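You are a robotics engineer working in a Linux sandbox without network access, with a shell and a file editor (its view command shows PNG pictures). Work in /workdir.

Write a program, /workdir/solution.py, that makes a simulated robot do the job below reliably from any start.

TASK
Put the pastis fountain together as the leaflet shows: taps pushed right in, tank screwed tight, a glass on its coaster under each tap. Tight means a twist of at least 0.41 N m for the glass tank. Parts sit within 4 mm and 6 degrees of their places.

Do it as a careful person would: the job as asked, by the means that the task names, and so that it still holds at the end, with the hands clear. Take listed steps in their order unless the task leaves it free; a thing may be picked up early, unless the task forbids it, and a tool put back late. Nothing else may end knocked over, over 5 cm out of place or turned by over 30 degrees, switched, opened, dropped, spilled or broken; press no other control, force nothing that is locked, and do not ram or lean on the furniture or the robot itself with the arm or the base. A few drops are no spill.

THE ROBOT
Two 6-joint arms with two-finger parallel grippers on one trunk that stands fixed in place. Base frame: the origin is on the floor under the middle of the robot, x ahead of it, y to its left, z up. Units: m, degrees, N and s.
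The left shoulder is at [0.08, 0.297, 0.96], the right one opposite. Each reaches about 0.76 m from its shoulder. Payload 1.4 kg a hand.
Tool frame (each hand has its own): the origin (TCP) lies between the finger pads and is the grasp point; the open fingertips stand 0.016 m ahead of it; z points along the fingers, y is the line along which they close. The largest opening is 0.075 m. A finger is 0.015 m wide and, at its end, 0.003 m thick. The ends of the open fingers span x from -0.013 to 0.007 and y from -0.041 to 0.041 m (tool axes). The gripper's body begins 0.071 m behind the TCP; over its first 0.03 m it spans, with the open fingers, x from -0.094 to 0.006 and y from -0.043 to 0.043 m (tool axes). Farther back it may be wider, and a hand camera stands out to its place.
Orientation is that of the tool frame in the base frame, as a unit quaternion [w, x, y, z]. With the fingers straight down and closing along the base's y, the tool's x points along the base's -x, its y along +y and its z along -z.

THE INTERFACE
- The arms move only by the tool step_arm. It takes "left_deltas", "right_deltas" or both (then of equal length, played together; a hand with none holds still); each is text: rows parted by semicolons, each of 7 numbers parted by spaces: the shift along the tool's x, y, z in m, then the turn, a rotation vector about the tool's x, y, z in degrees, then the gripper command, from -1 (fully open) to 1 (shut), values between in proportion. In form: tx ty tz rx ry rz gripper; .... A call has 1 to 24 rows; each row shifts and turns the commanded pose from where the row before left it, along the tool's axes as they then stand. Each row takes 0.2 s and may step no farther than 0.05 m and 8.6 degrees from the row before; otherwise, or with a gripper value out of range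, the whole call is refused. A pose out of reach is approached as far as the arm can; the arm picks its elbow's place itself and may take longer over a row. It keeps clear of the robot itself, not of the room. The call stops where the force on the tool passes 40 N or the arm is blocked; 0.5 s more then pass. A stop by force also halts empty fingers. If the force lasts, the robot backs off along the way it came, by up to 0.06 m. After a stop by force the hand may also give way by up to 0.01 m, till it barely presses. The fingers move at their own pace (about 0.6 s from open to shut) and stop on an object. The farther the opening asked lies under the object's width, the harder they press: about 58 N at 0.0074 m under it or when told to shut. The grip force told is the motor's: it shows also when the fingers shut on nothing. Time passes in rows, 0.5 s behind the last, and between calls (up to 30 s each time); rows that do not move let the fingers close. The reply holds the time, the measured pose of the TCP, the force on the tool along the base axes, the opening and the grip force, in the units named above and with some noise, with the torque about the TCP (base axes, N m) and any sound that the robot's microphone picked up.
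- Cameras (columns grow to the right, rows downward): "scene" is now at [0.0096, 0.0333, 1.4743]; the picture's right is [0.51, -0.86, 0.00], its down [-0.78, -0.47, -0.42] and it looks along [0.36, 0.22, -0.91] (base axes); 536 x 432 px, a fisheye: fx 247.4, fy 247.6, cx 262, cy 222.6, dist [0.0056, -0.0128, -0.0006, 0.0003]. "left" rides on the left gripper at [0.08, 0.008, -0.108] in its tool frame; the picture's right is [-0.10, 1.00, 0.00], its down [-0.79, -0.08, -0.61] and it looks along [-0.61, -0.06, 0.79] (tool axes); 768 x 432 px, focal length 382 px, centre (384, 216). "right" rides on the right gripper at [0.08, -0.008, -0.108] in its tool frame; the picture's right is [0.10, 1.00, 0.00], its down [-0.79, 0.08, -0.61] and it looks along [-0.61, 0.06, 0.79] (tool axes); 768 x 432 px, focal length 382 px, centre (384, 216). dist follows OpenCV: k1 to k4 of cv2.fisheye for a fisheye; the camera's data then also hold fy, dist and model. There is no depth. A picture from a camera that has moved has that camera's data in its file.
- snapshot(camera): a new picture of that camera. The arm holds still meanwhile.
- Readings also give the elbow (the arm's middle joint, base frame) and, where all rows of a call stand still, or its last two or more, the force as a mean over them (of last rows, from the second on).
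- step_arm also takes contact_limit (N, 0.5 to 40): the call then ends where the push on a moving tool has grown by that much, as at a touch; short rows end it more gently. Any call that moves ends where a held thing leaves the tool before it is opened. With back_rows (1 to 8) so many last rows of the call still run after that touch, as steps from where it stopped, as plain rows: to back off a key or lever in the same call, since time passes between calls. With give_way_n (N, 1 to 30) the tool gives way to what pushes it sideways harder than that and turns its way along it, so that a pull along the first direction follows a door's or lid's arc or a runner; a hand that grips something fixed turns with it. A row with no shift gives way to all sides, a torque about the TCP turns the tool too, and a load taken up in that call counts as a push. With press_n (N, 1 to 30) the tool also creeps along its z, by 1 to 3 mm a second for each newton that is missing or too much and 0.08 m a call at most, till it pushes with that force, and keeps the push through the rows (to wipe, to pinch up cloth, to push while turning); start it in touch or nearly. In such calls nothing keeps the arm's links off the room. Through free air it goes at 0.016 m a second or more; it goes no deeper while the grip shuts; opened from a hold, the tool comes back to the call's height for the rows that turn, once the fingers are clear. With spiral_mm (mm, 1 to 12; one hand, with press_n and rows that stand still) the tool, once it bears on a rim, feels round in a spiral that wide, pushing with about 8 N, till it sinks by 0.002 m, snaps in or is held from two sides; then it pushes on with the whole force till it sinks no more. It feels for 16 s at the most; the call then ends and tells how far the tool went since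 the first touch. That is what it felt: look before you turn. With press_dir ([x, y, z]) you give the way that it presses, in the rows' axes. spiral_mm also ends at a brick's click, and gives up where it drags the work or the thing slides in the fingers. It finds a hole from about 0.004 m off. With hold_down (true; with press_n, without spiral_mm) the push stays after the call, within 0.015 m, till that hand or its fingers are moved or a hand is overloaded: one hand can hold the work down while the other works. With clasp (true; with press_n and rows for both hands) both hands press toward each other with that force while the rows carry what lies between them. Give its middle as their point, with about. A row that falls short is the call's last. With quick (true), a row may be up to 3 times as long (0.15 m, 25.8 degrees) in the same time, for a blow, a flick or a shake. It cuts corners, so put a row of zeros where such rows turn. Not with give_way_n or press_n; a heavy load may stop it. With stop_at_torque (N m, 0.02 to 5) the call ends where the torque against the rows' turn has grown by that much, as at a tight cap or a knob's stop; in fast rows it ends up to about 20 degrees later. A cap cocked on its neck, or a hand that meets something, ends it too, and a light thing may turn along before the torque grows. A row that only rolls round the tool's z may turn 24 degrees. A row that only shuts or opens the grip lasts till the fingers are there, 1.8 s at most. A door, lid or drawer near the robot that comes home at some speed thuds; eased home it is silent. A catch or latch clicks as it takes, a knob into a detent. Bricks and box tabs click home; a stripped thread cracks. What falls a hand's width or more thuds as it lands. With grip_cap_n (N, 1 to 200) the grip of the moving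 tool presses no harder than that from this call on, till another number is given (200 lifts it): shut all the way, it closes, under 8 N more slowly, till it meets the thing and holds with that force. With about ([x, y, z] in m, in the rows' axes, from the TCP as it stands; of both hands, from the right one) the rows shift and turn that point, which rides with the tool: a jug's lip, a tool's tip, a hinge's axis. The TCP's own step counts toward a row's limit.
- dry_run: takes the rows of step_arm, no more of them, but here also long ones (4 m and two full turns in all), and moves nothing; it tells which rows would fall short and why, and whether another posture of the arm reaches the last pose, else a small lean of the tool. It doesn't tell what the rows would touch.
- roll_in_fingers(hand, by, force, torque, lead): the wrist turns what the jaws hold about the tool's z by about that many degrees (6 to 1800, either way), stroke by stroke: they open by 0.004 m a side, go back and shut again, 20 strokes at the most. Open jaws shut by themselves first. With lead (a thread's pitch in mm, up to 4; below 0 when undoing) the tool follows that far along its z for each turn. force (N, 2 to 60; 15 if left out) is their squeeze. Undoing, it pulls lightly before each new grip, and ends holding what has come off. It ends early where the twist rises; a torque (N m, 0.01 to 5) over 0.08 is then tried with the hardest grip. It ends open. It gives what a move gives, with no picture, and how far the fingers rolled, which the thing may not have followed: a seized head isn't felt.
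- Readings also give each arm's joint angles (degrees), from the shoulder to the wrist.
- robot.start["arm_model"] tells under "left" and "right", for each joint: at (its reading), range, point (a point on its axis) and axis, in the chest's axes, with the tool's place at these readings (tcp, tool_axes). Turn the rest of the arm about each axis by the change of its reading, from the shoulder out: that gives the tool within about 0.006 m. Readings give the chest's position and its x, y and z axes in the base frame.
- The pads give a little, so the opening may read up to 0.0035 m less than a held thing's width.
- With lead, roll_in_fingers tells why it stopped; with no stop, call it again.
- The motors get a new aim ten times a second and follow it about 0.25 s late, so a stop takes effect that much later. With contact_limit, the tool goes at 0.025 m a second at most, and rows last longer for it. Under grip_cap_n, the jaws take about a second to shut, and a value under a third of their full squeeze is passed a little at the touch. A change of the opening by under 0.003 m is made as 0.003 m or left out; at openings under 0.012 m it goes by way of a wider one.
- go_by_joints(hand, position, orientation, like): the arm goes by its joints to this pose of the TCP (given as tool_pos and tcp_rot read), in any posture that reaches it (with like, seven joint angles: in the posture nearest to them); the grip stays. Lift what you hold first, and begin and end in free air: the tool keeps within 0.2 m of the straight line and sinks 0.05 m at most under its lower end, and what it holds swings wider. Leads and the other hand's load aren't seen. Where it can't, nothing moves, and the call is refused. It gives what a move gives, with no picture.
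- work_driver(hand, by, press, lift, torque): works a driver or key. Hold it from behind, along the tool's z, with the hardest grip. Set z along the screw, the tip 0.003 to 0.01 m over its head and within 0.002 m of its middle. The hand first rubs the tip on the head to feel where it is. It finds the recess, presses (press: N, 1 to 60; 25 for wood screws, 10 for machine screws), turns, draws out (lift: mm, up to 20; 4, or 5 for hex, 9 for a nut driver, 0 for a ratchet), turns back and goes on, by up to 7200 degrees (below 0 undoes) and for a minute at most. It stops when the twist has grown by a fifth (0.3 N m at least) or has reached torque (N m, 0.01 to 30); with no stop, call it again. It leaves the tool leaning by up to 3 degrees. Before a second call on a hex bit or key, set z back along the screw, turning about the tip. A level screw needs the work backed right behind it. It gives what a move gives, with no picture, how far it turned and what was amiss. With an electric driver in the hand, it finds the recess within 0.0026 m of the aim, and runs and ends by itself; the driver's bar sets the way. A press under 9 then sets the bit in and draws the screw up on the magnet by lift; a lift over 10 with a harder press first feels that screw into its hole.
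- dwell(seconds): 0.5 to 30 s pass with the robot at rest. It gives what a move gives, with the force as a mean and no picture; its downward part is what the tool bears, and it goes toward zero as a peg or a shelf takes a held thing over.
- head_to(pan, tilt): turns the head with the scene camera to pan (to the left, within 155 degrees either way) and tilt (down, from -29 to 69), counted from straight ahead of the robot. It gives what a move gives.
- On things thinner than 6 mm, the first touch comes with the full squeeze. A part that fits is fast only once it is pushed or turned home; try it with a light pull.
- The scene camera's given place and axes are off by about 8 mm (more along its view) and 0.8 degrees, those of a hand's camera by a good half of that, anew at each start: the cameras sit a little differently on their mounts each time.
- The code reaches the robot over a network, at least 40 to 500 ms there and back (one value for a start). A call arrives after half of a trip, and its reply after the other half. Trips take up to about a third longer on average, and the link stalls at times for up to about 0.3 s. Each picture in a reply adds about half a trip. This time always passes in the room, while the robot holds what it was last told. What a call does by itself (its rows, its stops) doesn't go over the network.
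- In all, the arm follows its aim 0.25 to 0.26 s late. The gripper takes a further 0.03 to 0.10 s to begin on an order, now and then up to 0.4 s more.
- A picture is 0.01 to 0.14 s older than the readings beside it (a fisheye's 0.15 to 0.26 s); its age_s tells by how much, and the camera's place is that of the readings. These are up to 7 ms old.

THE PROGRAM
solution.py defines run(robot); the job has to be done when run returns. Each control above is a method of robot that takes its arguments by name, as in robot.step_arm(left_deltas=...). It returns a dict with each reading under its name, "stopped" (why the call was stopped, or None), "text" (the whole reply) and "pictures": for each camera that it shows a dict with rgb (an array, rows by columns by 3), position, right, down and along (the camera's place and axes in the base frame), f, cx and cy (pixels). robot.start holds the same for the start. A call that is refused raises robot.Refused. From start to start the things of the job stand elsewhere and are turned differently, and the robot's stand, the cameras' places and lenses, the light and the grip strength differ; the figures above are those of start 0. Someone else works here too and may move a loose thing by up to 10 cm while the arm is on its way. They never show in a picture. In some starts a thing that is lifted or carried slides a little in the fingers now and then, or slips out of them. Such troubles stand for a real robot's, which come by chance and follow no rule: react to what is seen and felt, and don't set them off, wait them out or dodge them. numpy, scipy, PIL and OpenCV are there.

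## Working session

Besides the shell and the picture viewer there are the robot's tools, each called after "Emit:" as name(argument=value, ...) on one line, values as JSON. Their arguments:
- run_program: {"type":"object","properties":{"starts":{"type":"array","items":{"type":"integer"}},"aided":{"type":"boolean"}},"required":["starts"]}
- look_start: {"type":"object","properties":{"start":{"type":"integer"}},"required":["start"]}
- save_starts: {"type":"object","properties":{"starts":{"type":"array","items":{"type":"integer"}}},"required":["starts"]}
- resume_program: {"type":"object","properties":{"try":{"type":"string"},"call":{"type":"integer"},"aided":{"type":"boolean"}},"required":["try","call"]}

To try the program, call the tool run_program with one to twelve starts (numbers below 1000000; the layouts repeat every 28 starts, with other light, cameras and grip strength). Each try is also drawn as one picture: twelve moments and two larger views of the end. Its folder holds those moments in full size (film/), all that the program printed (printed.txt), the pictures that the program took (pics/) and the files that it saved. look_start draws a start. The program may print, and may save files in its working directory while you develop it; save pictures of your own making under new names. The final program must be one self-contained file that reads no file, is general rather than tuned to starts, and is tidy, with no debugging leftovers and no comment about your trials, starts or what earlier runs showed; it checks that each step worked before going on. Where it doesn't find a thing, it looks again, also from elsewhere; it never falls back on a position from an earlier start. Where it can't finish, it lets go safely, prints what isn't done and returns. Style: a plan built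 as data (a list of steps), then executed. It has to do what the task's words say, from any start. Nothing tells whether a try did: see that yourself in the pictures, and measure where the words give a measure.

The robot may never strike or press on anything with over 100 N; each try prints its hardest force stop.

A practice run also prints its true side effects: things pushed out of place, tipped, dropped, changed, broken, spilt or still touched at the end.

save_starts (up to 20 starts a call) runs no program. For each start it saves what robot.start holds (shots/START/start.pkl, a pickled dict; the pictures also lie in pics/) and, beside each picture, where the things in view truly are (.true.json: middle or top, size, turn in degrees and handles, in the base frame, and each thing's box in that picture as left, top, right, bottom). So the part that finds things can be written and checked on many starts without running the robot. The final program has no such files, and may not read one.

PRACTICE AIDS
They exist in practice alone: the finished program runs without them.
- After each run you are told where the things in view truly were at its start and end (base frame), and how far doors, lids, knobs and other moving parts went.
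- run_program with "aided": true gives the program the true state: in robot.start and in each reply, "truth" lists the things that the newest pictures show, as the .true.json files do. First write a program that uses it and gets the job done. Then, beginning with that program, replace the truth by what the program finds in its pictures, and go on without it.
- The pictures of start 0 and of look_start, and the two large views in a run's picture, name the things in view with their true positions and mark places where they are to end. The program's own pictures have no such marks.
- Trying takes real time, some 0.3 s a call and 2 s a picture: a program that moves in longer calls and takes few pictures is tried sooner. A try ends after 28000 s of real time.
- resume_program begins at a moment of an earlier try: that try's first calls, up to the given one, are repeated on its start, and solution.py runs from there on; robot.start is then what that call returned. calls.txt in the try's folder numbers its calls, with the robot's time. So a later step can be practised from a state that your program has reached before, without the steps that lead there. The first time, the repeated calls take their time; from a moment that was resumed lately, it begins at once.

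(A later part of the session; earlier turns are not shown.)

```bash
cd /workdir && grep -n "foot at" runs/042_start244/log.txt; sed -n 255,273p runs/042_start244/log.txt | cut -c1-170; sed -n '563,680p' runs/042_start244/log.txt | grep -v "find \(block\|tap\) 0\.[0-3]" | cut -c1-170; ls runs/042_start244/fit | awk -F_ '$1>=336 && $1<=400' | tr '\n' ' '; cat dev/pic.py; cat dev/fits2.py
```

```text
11:81   foot at [0.514 0.130] 40
288    offset out 19.7 aside 2.6 turn 0.2 true [13.4 10.8 2.6] tilt 1/0
289    stray [0.2 -0.3 0.3]
290    refit block 0.56 n167 [-0.1 -0.6 0.3] [-0.0 -0.2 0.1] sd [0.3 0.1 0.1 0.2 0.3 0.3]
290    offset out 19.3 aside 0.1 turn 0.5 true [13.4 10.8 0.6] tilt 1/0
291    stray [-0.1 0.1 -0.9]
292    refit block 0.61 n181 [0.4 0.4 -0.0] [0.2 -0.1 0.2] sd [0.3 0.1 0.1 0.3 0.3 0.2]
292    offset out 8.9 aside 1.0 turn 0.6 true [5.4 3.8 -0.4] tilt 2/0
292   approach 5 [0.5 -0.5 3.0]
298    refit block 0.57 n199 [0.1 0.7 -1.0] [0.1 -0.4 0.4] sd [0.3 0.1 0.1 0.3 0.3 0.2]
298    offset out 0.9 aside 1.0 turn 0.3 true [0.4 -0.2 -0.4] tilt 0/0
303   check left
303    offset out 0.9 aside 1.0 turn 0.3 true [0.4 0.8 -1.4] tilt 2/0
303    offset out 0.9 aside 1.0 turn 0.3 true [0.4 0.8 -1.4] tilt 2/0
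303    offset out 0.9 aside 1.0 turn 0.3 true [0.4 0.8 -1.4] tilt 2/0
303    refit block 0.71 n205 [-1.6 1.5 -0.9] [-0.0 0.2 -0.0] sd [0.7 0.2 0.1 0.3 0.4 1.2]
303    refit tap 0.41 n187 [-0.2 0.1 -0.9] [-1.9 1.2 1.3] sd [0.2 0.4 0.1 0.9 0.4 0.8]
303    offset out 0.1 aside 0.7 turn 2.5 true [0.4 0.8 -1.4] tilt 2/0
CHECKPOINT first tap call 304
304 STEP second tap clock 432 real 1111
390 TROUBLE in find Trouble('the block cannot be found')
390 TROUBLE Trouble('the block cannot be found') recover>regain>find
390 STEP second tap clock 0 real 1563
390   find block [0.521 0.143 0.880]
396    find block 0.50 n472 [-6.4 -3.8 2.1] [0.3 0.0 -0.7] sd [0.7 0.7 0.5 0.5 0.5 0.3]
396   found [0.514 0.139 0.882] tilt 0 [0.513, 0.127, 0.884]
399    held tap 0.49 n269 [-0.2 0.3 -3.7] [-1.1 -1.2 0.4] sd [0.3 0.1 0.5 0.3 0.6 0.3]
399    refit block 0.18 n324 [4.0 -2.2 2.3] [-0.0 -1.4 -0.7] sd [0.7 0.1 0.4 0.4 0.4 0.6]
399    offset out 42.6 aside 3.5 turn 1.4 true [-28.9 -11.4 -3.4] tilt 3/0
400    offset out 38.0 aside 1.8 turn 0.7 true [-25.9 -11.4 -1.4] tilt 1/0
400 TROUBLE Missing('the block is not where it was') plug>run>tries>look>sight>refit
400 STEP second tap clock 648 real 1618
400   find block [0.521 0.143 0.880]
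407    find block 0.41 n81 [-2.8 -3.5 0.1] [2.7 -1.9 -1.9] sd [1.5 1.3 1.8 2.5 3.2 1.5]
407    find block 0.40 n85 [-0.1 -3.8 -2.9] [-2.7 3.0 1.7] sd [1.4 1.3 1.7 2.5 2.8 1.4]
415   found [0.515 0.139 0.879] tilt 1 [0.513, 0.127, 0.884]
417    held tap 0.46 n270 [0.0 -0.1 0.0] [-0.0 0.3 0.0] sd [0.3 0.1 0.5 0.3 0.5 0.3]
426   ?? truth little tap [0.428, 0.311, 0.752] -58.0 75
426    refit tap 0.04 n303 [-2.7 -1.7 -2.8] [0.2 0.4 -2.4] sd [1.4 1.1 1.9 1.1 1.1 1.2]
426    refit tap 0.16 n282 [-1.6 1.1 -24.0] [0.6 -0.6 -2.8] sd [0.7 0.9 1.2 0.8 0.9 0.7]
426 TROUBLE Missing('the tap is not where it was') plug>fetch>free_hands>set_aside>set_down>refit
426 STEP second tap clock 0 real 1749
426   find tap [0.441 0.327 0.761]
434    find tap 0.42 n472 [-2.8 -1.0 0.1] [-3.8 -2.4 3.4] sd [0.5 0.4 0.7 0.8 0.9 0.4]
438   found [0.424 0.312 0.747] tilt 75 [0.428, 0.311, 0.752]
438   take tap left grip 0 lean -28 [0.424 0.312 0.747] tilt 75
441    refit tap 0.42 n243 [1.2 0.3 0.5] [0.4 2.1 -0.0] sd [0.9 0.6 0.3 0.5 0.6 0.4]
445    settle 3 [-0.5 0.1 -0.3] [-0.3 0.3 -0.3]
446    shut w 5.3 58N
448    held tap 0.45 n179 [0.4 0.0 0.3] [2.0 -1.0 0.7] sd [0.4 0.1 0.7 0.4 0.5 0.3]
450    held tap 0.45 n177 [-0.0 0.0 -0.8] [-0.3 0.5 -0.0] sd [0.5 0.1 0.7 0.4 0.6 0.3]
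458   ?? truth little tap [0.453, 0.317, 0.752] 10.0 75
458    refit tap 0.05 n240 [-2.4 2.8 -0.9] [-0.5 -1.8 1.0] sd [0.4 0.7 2.6 1.7 1.3 0.9]
458    refit tap 0.16 n173 [-16.0 13.8 -7.4] [-3.8 1.7 9.8] sd [0.3 0.5 1.8 2.8 1.0 0.9]
458 TROUBLE Missing('the tap is not where it was') plug>fetch>tip_over>transfer>set_down>refit
336_held_tap.jpg 336_refit_block.jpg 341_refit_block.jpg 341_refit_tap.jpg 344_refit_tap.jpg 346_refit_tap.jpg 351_held_tap.jpg 353_held_tap.jpg 353_refit_block.jpg 362_find_block.jpg 366_find_block.jpg 370_find_block.jpg 386_find_block.jpg 390_find_block.jpg 396_find_block.jpg 399_held_tap.jpg 399_refit_block.jpg """pic.py RUN_START:call ... -> dev/b.png ; the picture taken at or before my call number"""
import sys,glob,pickle,cv2,numpy as np
def files(run):
    run='/workdir/runs/'+run.replace('_','_start')
    L=pickle.load(open(run+'/log.pkl','rb'));F=sorted([f for f in glob.glob(run+'/pics/*.png') if not f.split('/')[-1].startswith('000')],key=lambda f:int(f.split('/')[-1].split('_')[0]))
    N=[i for i,l in enumerate(L) if l[0]=='snapshot']
    return dict(zip(N[::-1],F[::-1])),L
if __name__=='__main__':
    I=[]
    for a in sys.argv[1:]:
        run,n=a.split(':');D,_=files(run);k=max(k for k in D if k<=int(n));im=cv2.imread(D[k]);cv2.putText(im,'%s:%d'%(run,k),(4,16),0,.5,(0,255,255));I.append(im)
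    if len(I)%2 and len(I)>1: I.append(I[0]*0)
    cv2.imwrite('/workdir/dev/b.png',np.vstack([np.hstack(I[i:i+2]) for i in range(0,len(I),2)]))
import sys,glob,cv2,numpy as np
I=[]
for a in sys.argv[1:]:
    run,n=a.split(':');run=run.replace('_','_start');n,_,what=n.partition('.')
    for f in sorted(glob.glob(f'/workdir/runs/{run}/fit/{int(n):03d}_*{what}*.jpg')):
        im=cv2.imread(f);im=cv2.copyMakeBorder(im,14,0,0,4,0);cv2.putText(im,run[9:]+' '+f.split('/')[-1][:-4],(2,11),0,.42,(0,255,255));I.append(im)
rows=[[]]
for i in I:
    if rows[-1] and sum(j.shape[1] for j in rows[-1])+i.shape[1]>1360: rows.append([])
    rows[-1].append(i)
O=[np.hstack([cv2.copyMakeBorder(i,0,max(j.shape[0] for j in r)-i.shape[0],0,0,0) for i in r]) for r in rows];W=max(o.shape[1] for o in O)
cv2.imwrite('/workdir/dev/a.png',np.vstack([cv2.copyMakeBorder(o,0,0,0,W-o.shape[1],0) for o in O]))
```

```bash
cd /workdir && python3 dev/lg.py 042
```

```text
== start244 63 survey max err 11 | 63 foot: foL30/0 [0.514 0.130] 40 | 82 1coaster: coL20/0 tilt22 a5 =-0.3/1.0 (-2 1 0) | 114 2coaster: coL30/0
   117 ?? truth pastis glass [0.5, 0.387, 0.779] -92.0 0
 a4 =-0.3/0.9 (0 -1 0) | 143 1glass: glL30/0
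   146 TROUBLE Missing('the glass is not where it was') fit>fetch>take>grasp>refit
 | 146 1glass:
   146 find glass [0.549 0.311 0.772]
   156 found [0.495 0.390 0.774] tilt 1 [0.5, 0.387, 0.779]
 glL30/0 a5 =0.7/1.6 (2 0 0) | 185 2glass: glR30/0 a5 =0.8/1.4 (1 2 0) | 218 block: blL20/0 a5 =-0.7/0.5 (0 0 0) | 249 1tap: taL44/2 a8X a5 =0.1/0.7 (0 1 -1) | 304 2tap: taR36/3
   319 ?? truth little tap [0.528, -0.161, 0.798] -93.0 3
 a5
   334 !! stopped in row 3 (right hand): the arm was blocked; the commanded pose is now the measured one None
 =14.0/0.6 (-1 -1 -1)
   341 TROUBLE Trouble('the tap is not in its seat') plug>verify>check
 | 341 2tap: taL28/0
   354 TROUBLE Missing('the block is not where it was') plug>run>tries>look>sight>refit
 | 354 2tap:
   354 find block [0.521 0.143 0.880]
   390 TROUBLE in find Trouble('the block cannot be found')
   390 TROUBLE Trouble('the block cannot be found') recover>regain>find
 | 390 2tap:
   390 find block [0.521 0.143 0.880]
   396 found [0.514 0.139 0.882] tilt 0 [0.513, 0.127, 0.884]
   400 TROUBLE Missing('the block is not where it was') plug>run>tries>look>sight>refit
 | 400 2tap:
   400 find block [0.521 0.143 0.880]
   415 found [0.515 0.139 0.879] tilt 1 [0.513, 0.127, 0.884]
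   426 ?? truth little tap [0.428, 0.311, 0.752] -58.0 75
   426 TROUBLE Missing('the tap is not where it was') plug>fetch>free_hands>set_aside>set_down>refit
 | 426 2tap:
   426 find tap [0.441 0.327 0.761]
   438 found [0.424 0.312 0.747] tilt 75 [0.428, 0.311, 0.752]
 taL-28/0 tilt75
   458 ?? truth little tap [0.453, 0.317, 0.752] 10.0 75
   458 TROUBLE Missing('the tap is not where it was') plug>fetch>tip_over>transfer>set_down>refit

== start282 63 survey max err 7 | 63 foot: foL25/1 [0.461 0.150] 11 | 82 1coaster: coL10/0 a5 =-0.4/1.2 (1 0 0) | 110 2coaster: coR30/0 a5 =-0.3/0.6 (0 1 0) | 142 1glass: glL30/0 a5 a5 =1.1/1.7 (3 0 0) | 190 2glass: glL30/0 a5 =0.9/0.7 (2 -1 0) | 218 block: blL84/0 tilt86 a5 =1.0/1.9 (0 0 0) | 248 1tap: taL36/2 a5 =0.4/0.1 (1 0 -1) | 281 2tap: taL28/0 a5 =0.5/1.1 (0 0 -1) | 309 seal: seL20/0 a5 =0.2/1.0 (-1 0 0) | 338 tank: taL30/0
   355 !! stopped in row 4 (left hand): the held thing left the tool; the commanded pose is now the measured one None
   355 TROUBLE Missing('the tank is not where it was') screw>run>move>follow>send
 | 355 tank:
   357 find tank [0.561 0.424 0.887]
   361 ?? truth glass tank [0.547, 0.469, 0.792] 96.0 0
   367 found [0.543 0.469 0.788] tilt 3 [0.547, 0.469, 0.792]
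 taL30/0 a4
   421 NOTE thread True
 twist 61 ..-0 -2 6 18 61 77 =0.2/0.3 (0 0 1) | 533 sieve: siR52/0 tilt22 a4 =0.4/1.4 (0 -1 -2) | 562 lid: liL38/0 a5 =-1.8/1.7 (1 0 0)
== start283 63 survey max err 4 | 63 foot: foL25/0 [0.408 0.031] -90 | 82 1coaster: coL10/0 tilt23 a4 =-0.3/1.0 (0 2 0) | 109 2coaster: coL0/0 tilt25 a5 =-0.4/0.6 (-1 1 0) | 137 1glass: glR30/0 a5 =0.2/0.9 (0 -1 0) | 166 2glass: glL30/0 a5 =1.6/1.0 (0 -1 0) | 199 block: blL20/0 a5 =-0.8/0.4 (-1 0 0) | 228 1tap: taR28/0 a5 =0.5/0.9 (0 -1 -1) | 258 2tap: taR36/2 a5 =0.5/0.6 (-1 1 -1) | 291 seal: seL20/0 a5 =0.9/0.6 (0 0 0) | 320 tank: taL30/0 a4
   359 NOTE thread True
 twist 68 ..11 15 26 17 19 78 =0.3/0.8 (0 0 1) | 486 sieve: siL30/0 tilt22 a5 =-0.6/0.3 (0 -1 -2) | 518 lid: liR38/0 a5 =-2.3/0.4 (-1 -1 0)
== start284 63 survey max err 5 | 63 foot: [0.499 0.122] -1 | 63 1coaster: coL20/0 a4 =-0.4/1.2 (1 0 0) | 88 2coaster: coL30/0 a4 =-0.1/0.9 (0 0 0) | 114 1glass: glL30/0 a5 =0.6/0.6 (1 -1 0) | 143 2glass: glL30/0 a5 =0.9/1.3 (-1 0 0) | 173 block: blL30/0 a5 =0.5/0.9 (0 0 0) | 204 1tap: taL44/2 a8 =1.0/0.9 (0 0 -1) | 246 2tap: taL28/0 a5 =0.7/1.2 (-1 0 -1) | 278 seal: seL30/0 a5 =0.3/0.3 (0 0 0) | 309 tank: taL38/0 a5
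   348 NOTE thread True
 twist 62 ..6 7 6 44 64 82 =0.8/0.7 (0 0 1) | 462 sieve: siR52/0 tilt27
   473 ?? truth ice sieve [0.497, 0.118, 1.033] 53.0 1
   473 TROUBLE Trouble('the right hand cannot reach along its way') fit>run>back_off>line
 | 473 sieve: siR52/0 a4 =-0.2/0.8 (-1 0 -2) | 513 lid: liL38/0 tilt22 a4 =-2.2/0.7 (-1 0 0)
== start285 63 survey max err 8 | 63 foot: foL18/0 [0.431 0.041] 10 | 81 1coaster: coL10/0 a4 =-0.2/1.0 (1 0 0) | 110 2coaster: coR30/0 tilt19 a4 =-0.1/0.8 (-1 0 0) | 139 1glass: glL20/0 a5 =0.8/0.8 (1 -1 0) | 169 2glass: glR30/0 a5 =0.8/0.8 (1 -1 0) | 197 block: blL20/0 a5 =-0.9/1.4 (0 1 0) | 228 1tap: taL44/2 a7 a7 =0.9/0.3 (0 0 -1) | 290 2tap: taR20/3 a7 =0.3/0.4 (0 0 -1) | 329 seal: seL20/0 a5 =0.5/0.4 (1 -1 0) | 360 tank: taL30/0 a4
   398 NOTE thread True
 twist 63 ..13 5 6 42 50 83 =0.4/0.1 (0 0 1) | 517 sieve: siR38/0 a5 =-0.9/0.8 (0 0 -2) | 546 lid: liR38/0 a5 =-1.1/0.7 (0 0 0)
== start286 63 survey max err 6 | 63 foot: [0.477 0.115] 178 | 63 1coaster: coL0/0 tilt19 a4 =-0.3/1.2 (1 0 0) | 90 2coaster: coL20/0 a3 =-0.5/0.7 (0 0 0) | 115 1glass: glL38/0 a5 =-0.4/1.3 (1 -1 0) | 144 2glass: glL30/0 a6 =1.2/1.3 (2 -1 0) | 173 block: blL20/1 a5 =0.1/0.4 (0 0 0) | 202 1tap: taR44/3 a5 =0.2/0.3 (-1 0 -1) | 238 2tap: taL36/2 a5 =0.1/0.7 (1 0 -1) | 272 seal: seL30/0 a5 =0.5/1.1 (0 1 0) | 302 tank: taL30/0 a5
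   341 NOTE thread True
 twist 61 ..1 2 -1 44 60 81 =0.4/0.5 (0 0 1) | 454 sieve: siR52/0
   470 TROUBLE Trouble('the right hand cannot reach along its way') fit>run>back_off>line
 | 470 sieve: siL38/0 a5 =-0.3/0.2 (0 0 -2) | 518 lid: liL52/0 a5 =-1.1/0.1 (-1 0 0)
== start287 63 survey max err 5 | 63 foot: foL25/1 [0.430 0.105] 30 | 82 1coaster: coL10/0 a6 =-0.3/0.8 (-1 0 0) | 113 2coaster: coR30/0 a4 =-0.9/1.3 (0 0 0) | 139 1glass: glL20/0 a6 =1.3/1.3 (2 -2 0) | 172 2glass: glR30/0 a5 =1.3/1.2 (1 3 0) | 201 block: blL20/0 a5 =-1.1/1.1 (0 0 0) | 231 1tap: taL28/2 a5 =0.0/0.9 (1 0 -1) | 263 2tap: taL20/0 a5 =0.5/0.9 (0 0 -1) | 292 seal: seL20/0 a5 =0.6/0.4 (1 0 0) | 320 tank: taL30/0 a5
   357 NOTE thread True
 twist 60 ..5 14 5 12 59 79 =0.5/0.3 (0 0 1) | 468 sieve: siR45/0 a3 =-1.6/2.7 (0 1 -2) | 494 lid: liR45/0 tilt29 a4 =-1.7/1.4 (0 1 0)
== start288 63 survey max err 4 | 63 foot: coR30/0 foL25/1 [0.442 -0.008] -90 | 108 1coaster: coR30/0 a4 =0.0/0.6 (0 0 0) | 136 2coaster: coL30/0 a5 =-0.0/1.0 (-1 1 0) | 166 1glass: glR30/0 a5 =2.3/0.7 (2 2 0) | 196 2glass: glL30/0 a5 =1.0/0.8 (0 -2 0) | 227 block: blL20/0 a5 =-1.1/0.4 (0 0 0) | 255 1tap: taR20/0 a7 =0.3/1.1 (0 -1 -1) | 289 2tap: taR28/2 a5 =0.5/0.3 (0 0 -1) | 322 seal: seL20/0 a4 =1.1/1.2 (-1 -1 0) | 353 tank: taL38/0 a5
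   393 NOTE thread True
 twist 67 ..13 26 40 51 69 81 =0.3/0.2 (0 0 1) | 517 sieve: siR38/0 tilt28 a5 =-0.5/1.2 (1 0 -2) | 547 lid: liR38/0 a4 =-2.1/1.5 (0 0 0)
== start289 63 survey max err 5 | 63 foot: foL30/1 [0.513 0.096] 30 | 85 1coaster: coL20/0 a4 =-0.5/0.5 (-1 1 0) | 113 2coaster: coR30/0 tilt20 a4 =0.1/0.7 (0 0 0) | 141 1glass: glL30/0 a5 a5 =1.0/1.4 (2 1 0) | 188 2glass: glR30/0 a5 =0.1/0.6 (1 1 0) | 218 block: blL20/0 a5 =-0.4/0.6 (0 0 0) | 248 1tap: taL52/2 a5 =0.3/0.2 (0 0 -1) | 288 2tap: taR36/3 a5 =0.2/0.3 (0 0 -1) | 320 seal: seL20/0 a5 =0.2/1.0 (0 0 0) | 349 tank: taL38/0 a5
   390 NOTE thread True
 twist 62 ..15 17 15 44 66 90 =0.1/0.4 (0 0 1) | 504 sieve: siR52/0 tilt24 a5 =-0.5/2.2 (1 0 -2) | 540 lid: liL38/0 a4 =-1.8/2.2 (1 1 0)
== start290 63 survey max err 4 | 63 foot: foL25/1 [0.465 0.100] 41 | 84 1coaster: coL10/0
   92 !! stopped in row 4 (left hand): the held thing left the tool; the commanded pose is now the measured one None
   92 TROUBLE Missing('the coaster is not where it was') fit>fetch>take>line>follow>send
 | 92 1coaster:
   94 find coaster [0.401 0.398 0.782]
   101 found [0.398 0.397 0.748] tilt 1 [0.401, 0.397, 0.749]
 coL10/0 a3 =-0.5/0.8 (-1 0 0) | 125 2coaster: coR30/0 a4 =0.0/2.3 (1 1 0) | 151 1glass: glL20/0 a5 =1.9/0.3 (2 0 0) | 180 2glass: glR30/0 a5 =1.4/1.1 (0 1 0) | 211 block: blL20/0 a5 =-0.4/0.4 (0 0 0) | 242 1tap: taL28/2 a5 =0.5/0.5 (0 0 -1) | 278 2tap: taR28/3 a5 =0.3/0.2 (0 0 -1) | 314 seal: seL20/0 a5 =0.7/1.1 (0 1 0) | 342 tank: taL30/0 a4
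   379 NOTE thread True
 twist 63 ..11 11 37 55 67 94 =0.1/0.2 (0 0 1) | 495 sieve: siR52/0 a5 =-1.0/2.3 (1 0 -2) | 527 lid: liL38/0 tilt27 a4 =-2.9/3.2 (1 1 0)
```

```bash
cd /workdir && python3 dev/fits2.py 042_244:321.block 042_244:336 042_244:341 042_244:344 042_244:346 042_244:353 042_244:399 && python3 dev/pic.py 042_244:336 042_244:341 042_244:346 042_244:353
```

```text
(no output)
```

View /workdir/dev/a.png

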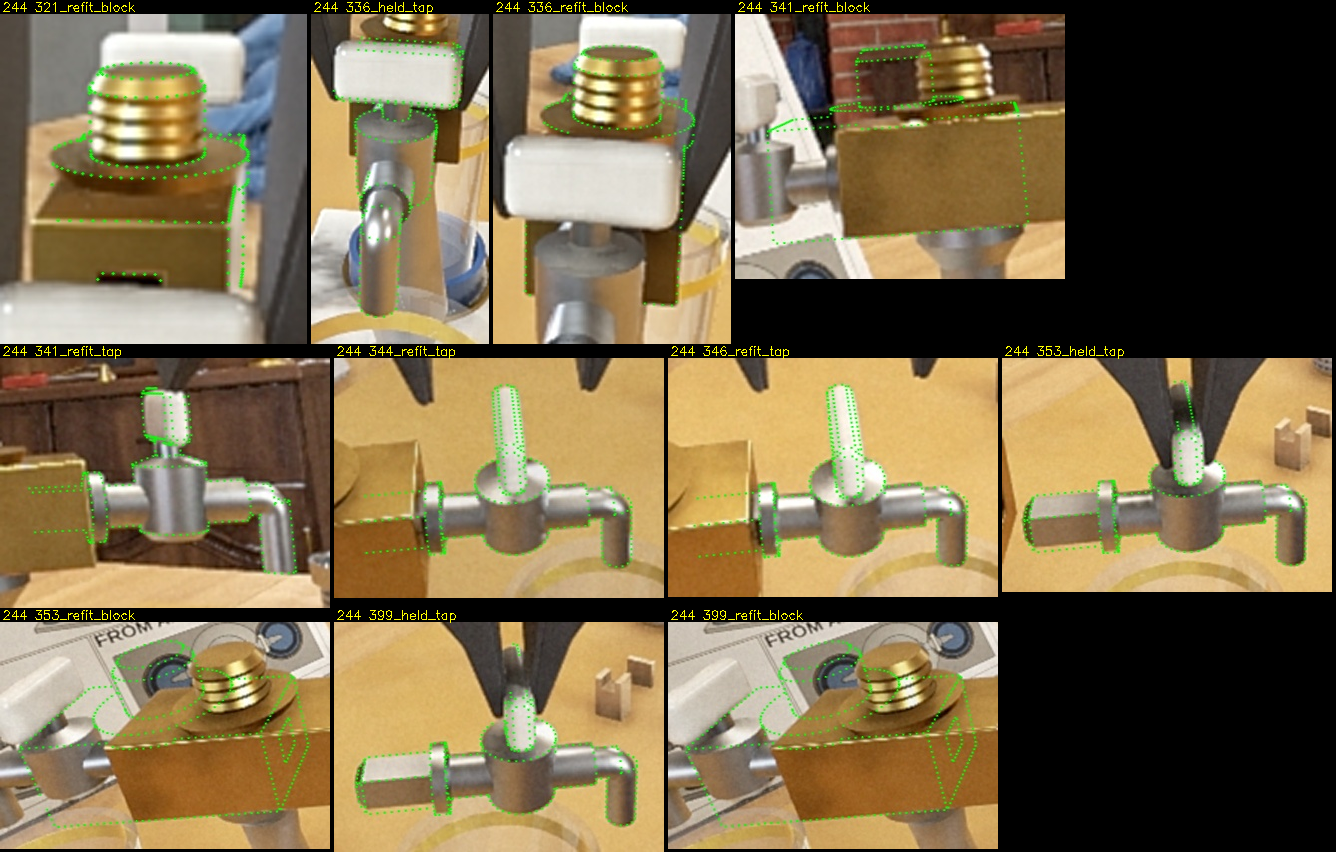

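View /workdir/dev/b.png

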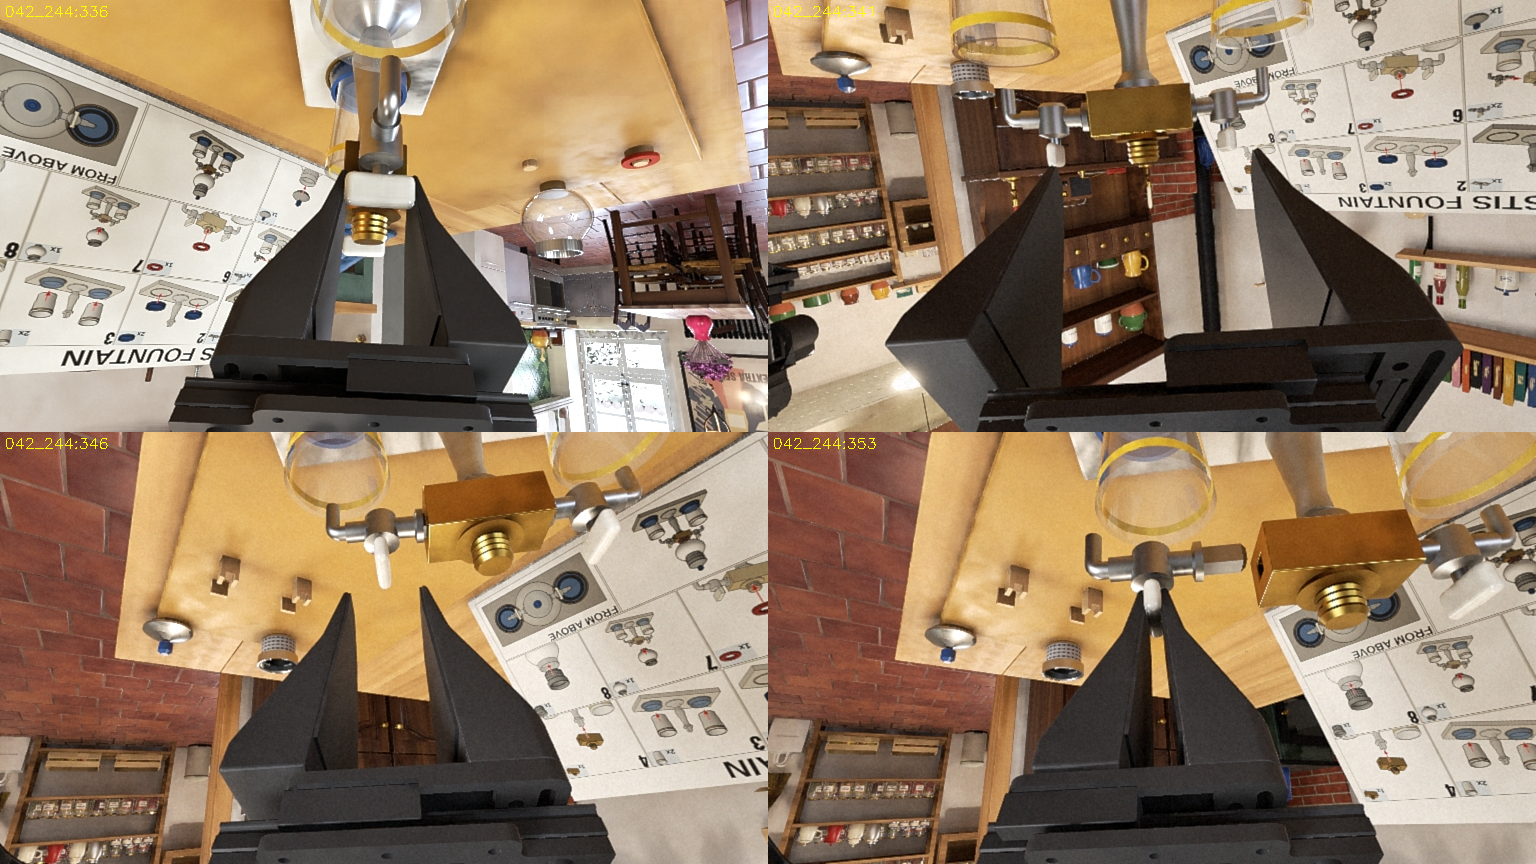

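```bash
cd /workdir && cat src/p5_sight.py
```

```text
# ---------------------------------------------------------------- pictures, and fitting shapes to their edges

COLOUR_MIX = np.array([[0.4, 0.4, 0.2], [0.8, 0, -0.8], [1.2, -1.2, 0]], np.float32)  # lightness and two hues


class View:
    """A picture of a hand camera, with the camera's true place."""

    def __init__(self, arm, picture):
        self.arm, self.joints, self.width = arm, arm.joints.copy(), arm.width
        self.rgb = np.ascontiguousarray(picture["rgb"])
        self.focal, self.centre = picture["f"], np.array([picture["cx"], picture["cy"]]) - 0.5
        self.camera = arm.tool @ arm.mount

    @property
    def eye(self):
        return self.camera[:3, 3]

    @property
    def tool(self):
        return self.camera @ inverse(self.arm.mount)

    def project(self, points):
        local = carry(inverse(self.camera), points)
        return local[..., :2] / np.maximum(local[..., 2:], 0.01) * self.focal + self.centre

    def frames(self, pixels, margin=4):
        return ((pixels > margin) & (pixels < np.array(self.rgb.shape[1::-1]) - 1 - margin)).all(-1)

    def sees(self, points, screens=()):
        """Whether points lie in the picture, hidden neither by the hand nor by other solids."""
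        hand = moved(hand_screens(self.arm.hand, self.width), self.tool)
        return self.frames(self.project(points)) & ~hidden(hand + list(screens), points, self.eye)

    def open_pixels(self):
        """A mask of the pixels that the hand does not cover."""
        mask = np.full(self.rgb.shape[:2], 255, np.uint8)
        for solid in moved(hand_screens(self.arm.hand, self.width), self.tool):
            corners = self.project(carry(solid.frame, solid.corners)).astype(np.int32)
            cv2.fillConvexPoly(mask, cv2.convexHull(corners), 0)
        return mask

    def colours(self, pixels):
        flat = pixels.reshape(-1, pixels.shape[-2], 2).astype(np.float32)
        values = cv2.remap(self.rgb.astype(np.float32), flat, None, cv2.INTER_LINEAR, borderMode=cv2.BORDER_REPLICATE)
        return values.reshape(pixels.shape[:-1] + (3,))

    def edges_across(self, pixels, normals, reach):
        """Offsets and strengths (0 to 1) of the best edges that cross each normal within reach."""
        offsets = np.arange(-reach - 3, reach + 3.1, 0.5)
        sideways = np.array([-1.5, 0, 1.5])[:, None, None] * (normals[:, ::-1] * [1, -1])
        strips = self.colours((pixels + sideways)[:, :, None] + offsets[:, None] * normals[:, None])
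        level = ndimage.uniform_filter1d(strips.mean((0, 3)), 9, axis=1) + 25
        strips = strips @ COLOUR_MIX.T
        across = np.linalg.norm(ndimage.gaussian_filter1d(strips.mean(0), 1.4, axis=1, order=1), axis=2) * 2
        along = np.linalg.norm(ndimage.gaussian_filter1d(strips[2] - strips[0], 1.4, axis=1), axis=2) / 3
        before, middle, after = across[:, 4:-6], across[:, 5:-5], across[:, 6:-4]
        contrast = (np.maximum(across - 1.5 * along - 1, 0) / level)[:, 5:-5]
        strength = contrast ** 2 / (contrast ** 2 + 0.045 ** 2) * ((middle > before) & (middle >= after))
        places = offsets[5:-5] + 0.25 * (after - before) / np.maximum(2 * middle - before - after, 1e-6)
        best = np.argsort(-strength, axis=1)[:, :2 + int(reach / 2)]
        return np.take_along_axis(places, best, 1).clip(-99, 99), np.take_along_axis(strength, best, 1)

    def edge_map(self):
        """At half size and for eight directions: how clearly an edge runs that way nearby; NaN behind the hand."""
        smooth = cv2.GaussianBlur(self.rgb.astype(np.float32), (0, 0), 0.9)
        level = cv2.blur(smooth.mean(2), (5, 5)) + 25
        down, right = np.gradient(smooth @ COLOUR_MIX.T, axis=(0, 1))
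        angles = np.linspace(0, np.pi, 8, endpoint=False, dtype=np.float32)
        across = np.stack([np.linalg.norm(np.cos(angle) * down - np.sin(angle) * right, axis=2) for angle in angles], 2)
        contrast = np.maximum(across - 1.5 * np.roll(across, 4, 2) - 1, 0) / level[..., None]
        strength = ndimage.maximum_filter(contrast ** 2 / (contrast ** 2 + 0.04 ** 2), (4, 4, 1))[::2, ::2]
        strength = ndimage.gaussian_filter(strength, (1.1, 1.1, 0))
        strength -= 0.7 * ndimage.uniform_filter(strength.mean(2), 9)[..., None]
        strength[self.open_pixels()[::2, ::2] == 0] = np.nan
        strength[[0, -1]] = strength[:, [0, -1]] = np.nan
        return strength.astype(np.float16)


class Fit:
    """Where a shape was found. support is the share of its outline that lies on edges in the pictures.

    sureness is lower than that where the edges leave a direction open, as in a chance fit to a straight edge.
    """

    def __init__(self, place, support=0.0, sureness=0.0, points=0, covariance=np.eye(6)):
        self.place, self.support, self.sureness = place, support, sureness
        self.points, self.covariance = points, covariance


def sample_edges(solids, place, pivot, view, reach, screens, bare):
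    """For the outline that a view shows: its shift per unit nudge about the pivot, and the edges near it."""
    points, directions = outline(solids, carry(inverse(place), view.eye))
    points, directions = carry(place, points), directions @ place[:3, :3].T
    pixels = view.project(points)
    tangents = view.project(points + SPACING * directions) - pixels
    lengths = np.linalg.norm(tangents, axis=1)
    kept = (view.frames(pixels) if bare else view.sees(points, screens)) & (lengths > 0.3)
    kept &= np.diff(np.floor(np.cumsum(np.minimum(lengths / 3, 1))), prepend=0) > 0
    if kept.sum() < 8:
        return None
    points, pixels, normals = points[kept], pixels[kept], unit(tangents[kept, ::-1] * [1, -1])
    depth = (points - view.eye) @ view.camera[:3, 2]
    slope = np.c_[normals * view.focal, -(normals * (pixels - view.centre)).sum(1)] / depth[:, None]
    slope = slope @ view.camera[:3, :3].T
    slope = np.c_[slope @ pivot[:3, :3], np.radians(np.cross(points - pivot[:3, 3], slope)) @ pivot[:3, :3]]
    return (slope, normals, *view.edges_across(pixels, normals, reach))


def refine(solids, guess, views, spread, reach=8, pivot=None, screens=(), wobble=1.0, bare=False):
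    """Fits a shape to the edges of pictures.

    spread is the guess's doubt along and about the pivot's axes (m and degrees), reach the first search
    distance in pixels and wobble the doubt of each camera's aim in pixels. screens may hide the shape.
    """
    pivot = guess if pivot is None else pivot
    random = np.random.default_rng(0)
    prior = np.r_[spread, np.full(2 * len(views), wobble if len(views) > 1 else 0.01)] ** -2.0
    values, place = np.zeros(len(prior)), guess
    for turn, reach in enumerate([reach, max(reach / 2, 3), 3]):
        blocks = []
        for index, view in enumerate(views):
            own = pose((pivot @ nudge(values))[:3, 3], pivot[:3, :3])
            sample = sample_edges(solids, place, own, view, reach + (len(views) > 1), screens, bare)
            if sample:
                slope = np.zeros((len(sample[0]), len(prior)))
                slope[:, :6], slope[:, 6 + 2 * index:8 + 2 * index] = sample[:2]
                blocks.append((slope, sample[2] + (sample[0] @ values[:6])[:, None], sample[3]))
        if not blocks:
            return Fit(guess)
        slope, offsets, strengths = (np.vstack(column) for column in zip(*blocks))
        starts = values[None]
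        if turn == 0:
            scatter = np.linalg.inv(slope[:, :6].T @ slope[:, :6] / len(slope) / (reach / 4) ** 2 + np.diag(prior[:6]))
            starts = np.zeros((int(1.5 * reach), len(prior)))
            starts[1:, :6] = random.normal(size=(len(starts) - 1, 6)) @ np.linalg.cholesky(scatter).T
        for width in np.geomspace(max(reach / 3.5, 1.3), 0.8, 9):
            misses = offsets - (starts @ slope.T)[..., None]
            pulls = strengths * np.exp(-0.5 * (misses / width) ** 2)
            total = pulls.sum(2)
            weights = total / (total + 0.25) / width ** 2 / 3
            normal = (slope.T * weights[:, None]) @ slope + np.diag(prior)
            pull = (weights * (pulls * misses).sum(2) / (total + 1e-9)) @ slope - prior * starts
            starts = starts + 1.3 * np.linalg.solve(normal, pull[..., None])[..., 0]
        best = np.argmax(np.log(total + 0.25).sum(1) / 3 - 0.5 * starts ** 2 @ prior)
        values = starts[best]
        place = pivot @ nudge(values) @ inverse(pivot) @ guess
    hits, across = pulls[best].max(1), unit(slope[:, :3])
    shares = linalg.eigvalsh(across.T * hits @ across + 3 * hits.mean() * np.eye(3), across.T @ across + 3 * np.eye(3))
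    sureness = min(hits.mean(), 1.5 * shares.min())
    return Fit(place, hits.mean(), sureness, len(slope), np.linalg.inv(normal[best])[:6, :6])
```

```bash
cd /workdir && cat dev/replay.py; sed -n 120,200p dev/live.py; cat dev/t43.py | head -50; ls dev | tr '\n' ' '
```

```text
"""Offline access to a logged run: state at a checkpoint, and views at later calls."""
from x1 import *
import pic,cv2,re
class Run:
    def __init__(s,name):
        s.name=name;s.F,s.L=pic.files(name);s.text=open('/workdir/runs/'+name.replace('_','_start')+'/log.txt').read()
    def state(s,n):
        """newest checkpoint at or before call n"""
        for k in range(n,0,-1):
            f='/workdir/dev/ck/'+key(s.L[k][2])+'.pkl'
            if os.path.exists(f) and 'clock' in s.L[k][2]:
                s.rig,s.room,s.parts,s.done,_=undump(f,None)[1];return k
    def at(s,n):
        k=max(k for k in range(n+1) if 'left_joint angles' in s.L[k][2])
        for a in s.rig.arms.values(): a.read(s.L[k][2])
    def view(s,n):
        s.at(n);h=s.L[n][1]['camera'];return View(s.rig.arms[h],{**s.L[n][2]['pictures'][h],'rgb':cv2.imread(s.F[n])[...,::-1]})
    def truth(s,n,kind): return [t for t in s.L[n][2].get('truth') or [] if NAMES.get(t['name']) is kind]
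    except Trouble as e: log('TROUBLE in find',repr(e));raise
    finally: S.busy=False
    log('  found',fmt(t.middle,3),'tilt %.0f'%tilt_of(t.place),(true_of(t) or {}).get('centre'))
def go(robot,until=None,keep=False,hook=None):
    S.r=r=Logged(robot);S.log=open('log.txt','w');S.troubles=[];S.until=until;S.keep=keep
    st=restore(r)
    if st: r.start=pickle.load(open('/workdir/shots/0/start.pkl','rb'))
    S.job=job=Job(r,leaflet())
    S.resumed=bool(st)
    if st:
        job.rig,job.room,parts,done,S.true=st;job.parts={k:parts[k.name] for k in job.plan if k.name in parts};job.done=[k for k in job.plan if k.name in done];job.lost=[t for t in job.room.things if t.__dict__.pop('is_lost',0)]
    try:
        if hook: hook(job)
        else: job.run()
    except SystemExit: pass
    except Exception: traceback.print_exc(file=S.log);print(traceback.format_exc()[-300:])
    finally: print('done:',[k.name for k in job.done][-1:],S.troubles,'calls',r.n,'real %.0f cpu %.0f mem %.0f'%(time.time()-S.t0,time.process_time(),__import__('resource').getrusage(0).ru_maxrss/1e3));r.save();S.log.flush()
"""offline replay of the looks of an insertion"""
from replay import *
import glob
class J(Job):
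    def __init__(s,R):
        s.plan=leaflet();s.rig,s.room=R.rig,copy.deepcopy(R.room) if 0 else R.room;s.parts={k:R.parts[k.name] for k in s.plan if k.name in R.parts};s.done=[k for k in s.plan if k.name in R.done];s.lost=[];s.setbacks=collections.Counter();s.doubtful=[]
def cases(name,batches):
    for d in sorted(sum((glob.glob('/workdir/runs/%s_*'%b) for b in batches),[])):
        R=Run(d.split('/')[-1].replace('_start','_'))
        for blk in re.split(r'\n(?=\d+ STEP )',R.text)[1:]:
            m=re.match(r'(\d+) STEP (.*) clock',blk);t=list(re.finditer(r'take \w+ (\w+) grip (\d) lean (\S+)',blk))
            if m[2]==name and t and 'stray' in blk:
                b=blk[t[-1].start():].split('check')[0];N=sorted({int(x) for x in re.findall(r'\n(\d+) +held',b)})
                yield R,int(m[1]),t[-1][1],int(t[-1][2]),int(t[-1][3]),N;break
def replay(case,name,variant):
    R,n0,hand,g,lean,N=case;R.state(n0);j=J(R);step=[s for s in j.plan if s.name==name][0]
    if step.base not in j.parts: return []
    for a in j.rig.arms.values(): a.load=None
    thing=j.room.all_of(step.kind)[0];arm=j.rig.arms[hand];thing.grip=GRIPS[step.kind][g];thing.hold=inverse(thing.grip.tools([lean])[0]);arm.load=thing;j.parts[step]=thing;thing.on_stand=False
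    variant(j,step);out=[]
    for i,n in enumerate(N):
        v=R.view(n)
        if v.arm is not arm: continue
        try:
            j.refit_load(arm,v)
            if i: j.look_at(step,v,i==1)
        except Trouble as e: out.append(None);break
        a,b=R.truth(n,step.kind),R.truth(n,step.base.kind)
        if i and a and b and b[0]['tilt']<2:
            B=j.parts[step.base];top=UP*B.kind.middle[2]*2;out.append((thing.place[:3,3]-carry(B.place,top)-(np.array(a[0]['centre'])-thing.kind.middle)+(b[0]['centre']+top/2))*1000)
            d=unit(square_to(B.middle-v.eye,UP));out[-1]=np.array([d,np.cross(UP,d),UP])@out[-1]
    return out
def plain(j,step): j.look_at=lambda step,v,first:j.sight(step,[v])
def nominal(j,step): plain(j,step);j.parts[step.base].place=j.seat(step.base)
def alone(j,step): plain(j,step);step.marks=[step.base]
def narrow(j,step):
    def look(step,v,first):
        if first: return j.sight(step,[v])
        old=sol.refine
        def r(solids,guess,views,spread,reach,*a,**k): return old(solids,guess,views,spread,reach,*a,**k) if reach<20 else Fit(guess)
        sol.refine=r
        try: j.sight(step,[v])
        finally: sol.refine=old
    j.look_at=look
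def nom_narrow(j,step): nominal(j,step);narrow(j,step)
def alone_narrow(j,step): alone(j,step);narrow(j,step);j.parts[step.base].clarity*=.7
def new(j,step):
    j.look_at=lambda step,v,first:j.sight(step,[v],False,first)
    if step.base.snug: j.parts[step.base].place=j.seat(step.base)
def new_alone(j,step): new(j,step);step.marks=[step.base];j.parts[step.base].clarity*=.7
__pycache__ a.png after.py b.png build.py cal_cache.py ck crop.py devlog.py e2.py e3.py e4.py e5.py e6.py e7.py e8.py ed.py edits env.py f1.py fake.py fits.py fits2.py g2.py g_hand.py g_parts.py geo.py harness.py j2.py j3.py j4.py j5.py jl.py jl2.py kfit.py kfit2.py kin0.py lg.py lib0.py lint.py live.py m0.png m1.png mask_left.png mask_right.png mkck.py mm.py mont.py o1.txt o2.txt pic.py plan28.py plot.py pv.py replay.py sfm.py stub.py sup.py t1.py t10.py t11.py t12.py t13.py t14.py t15.py t16.py t17.py t18.py t19.py t2.py t20.py t21.py t22.py t23.py t24.py t25.py t26.py t27.py t28.py t29.py t3.py t30.py t31.py t32.py t33.py t34.py t35.py t36.py t37.py t38.py t39.py t4.py t40.py t41.py t42.py t43.py t44.py t45.py t46.py t47.py t48.py t5.py t6.py t60.py t7.py t8.py t9.py tab.py tm.py tmpview.py vw.py x1.py x2.py 
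```

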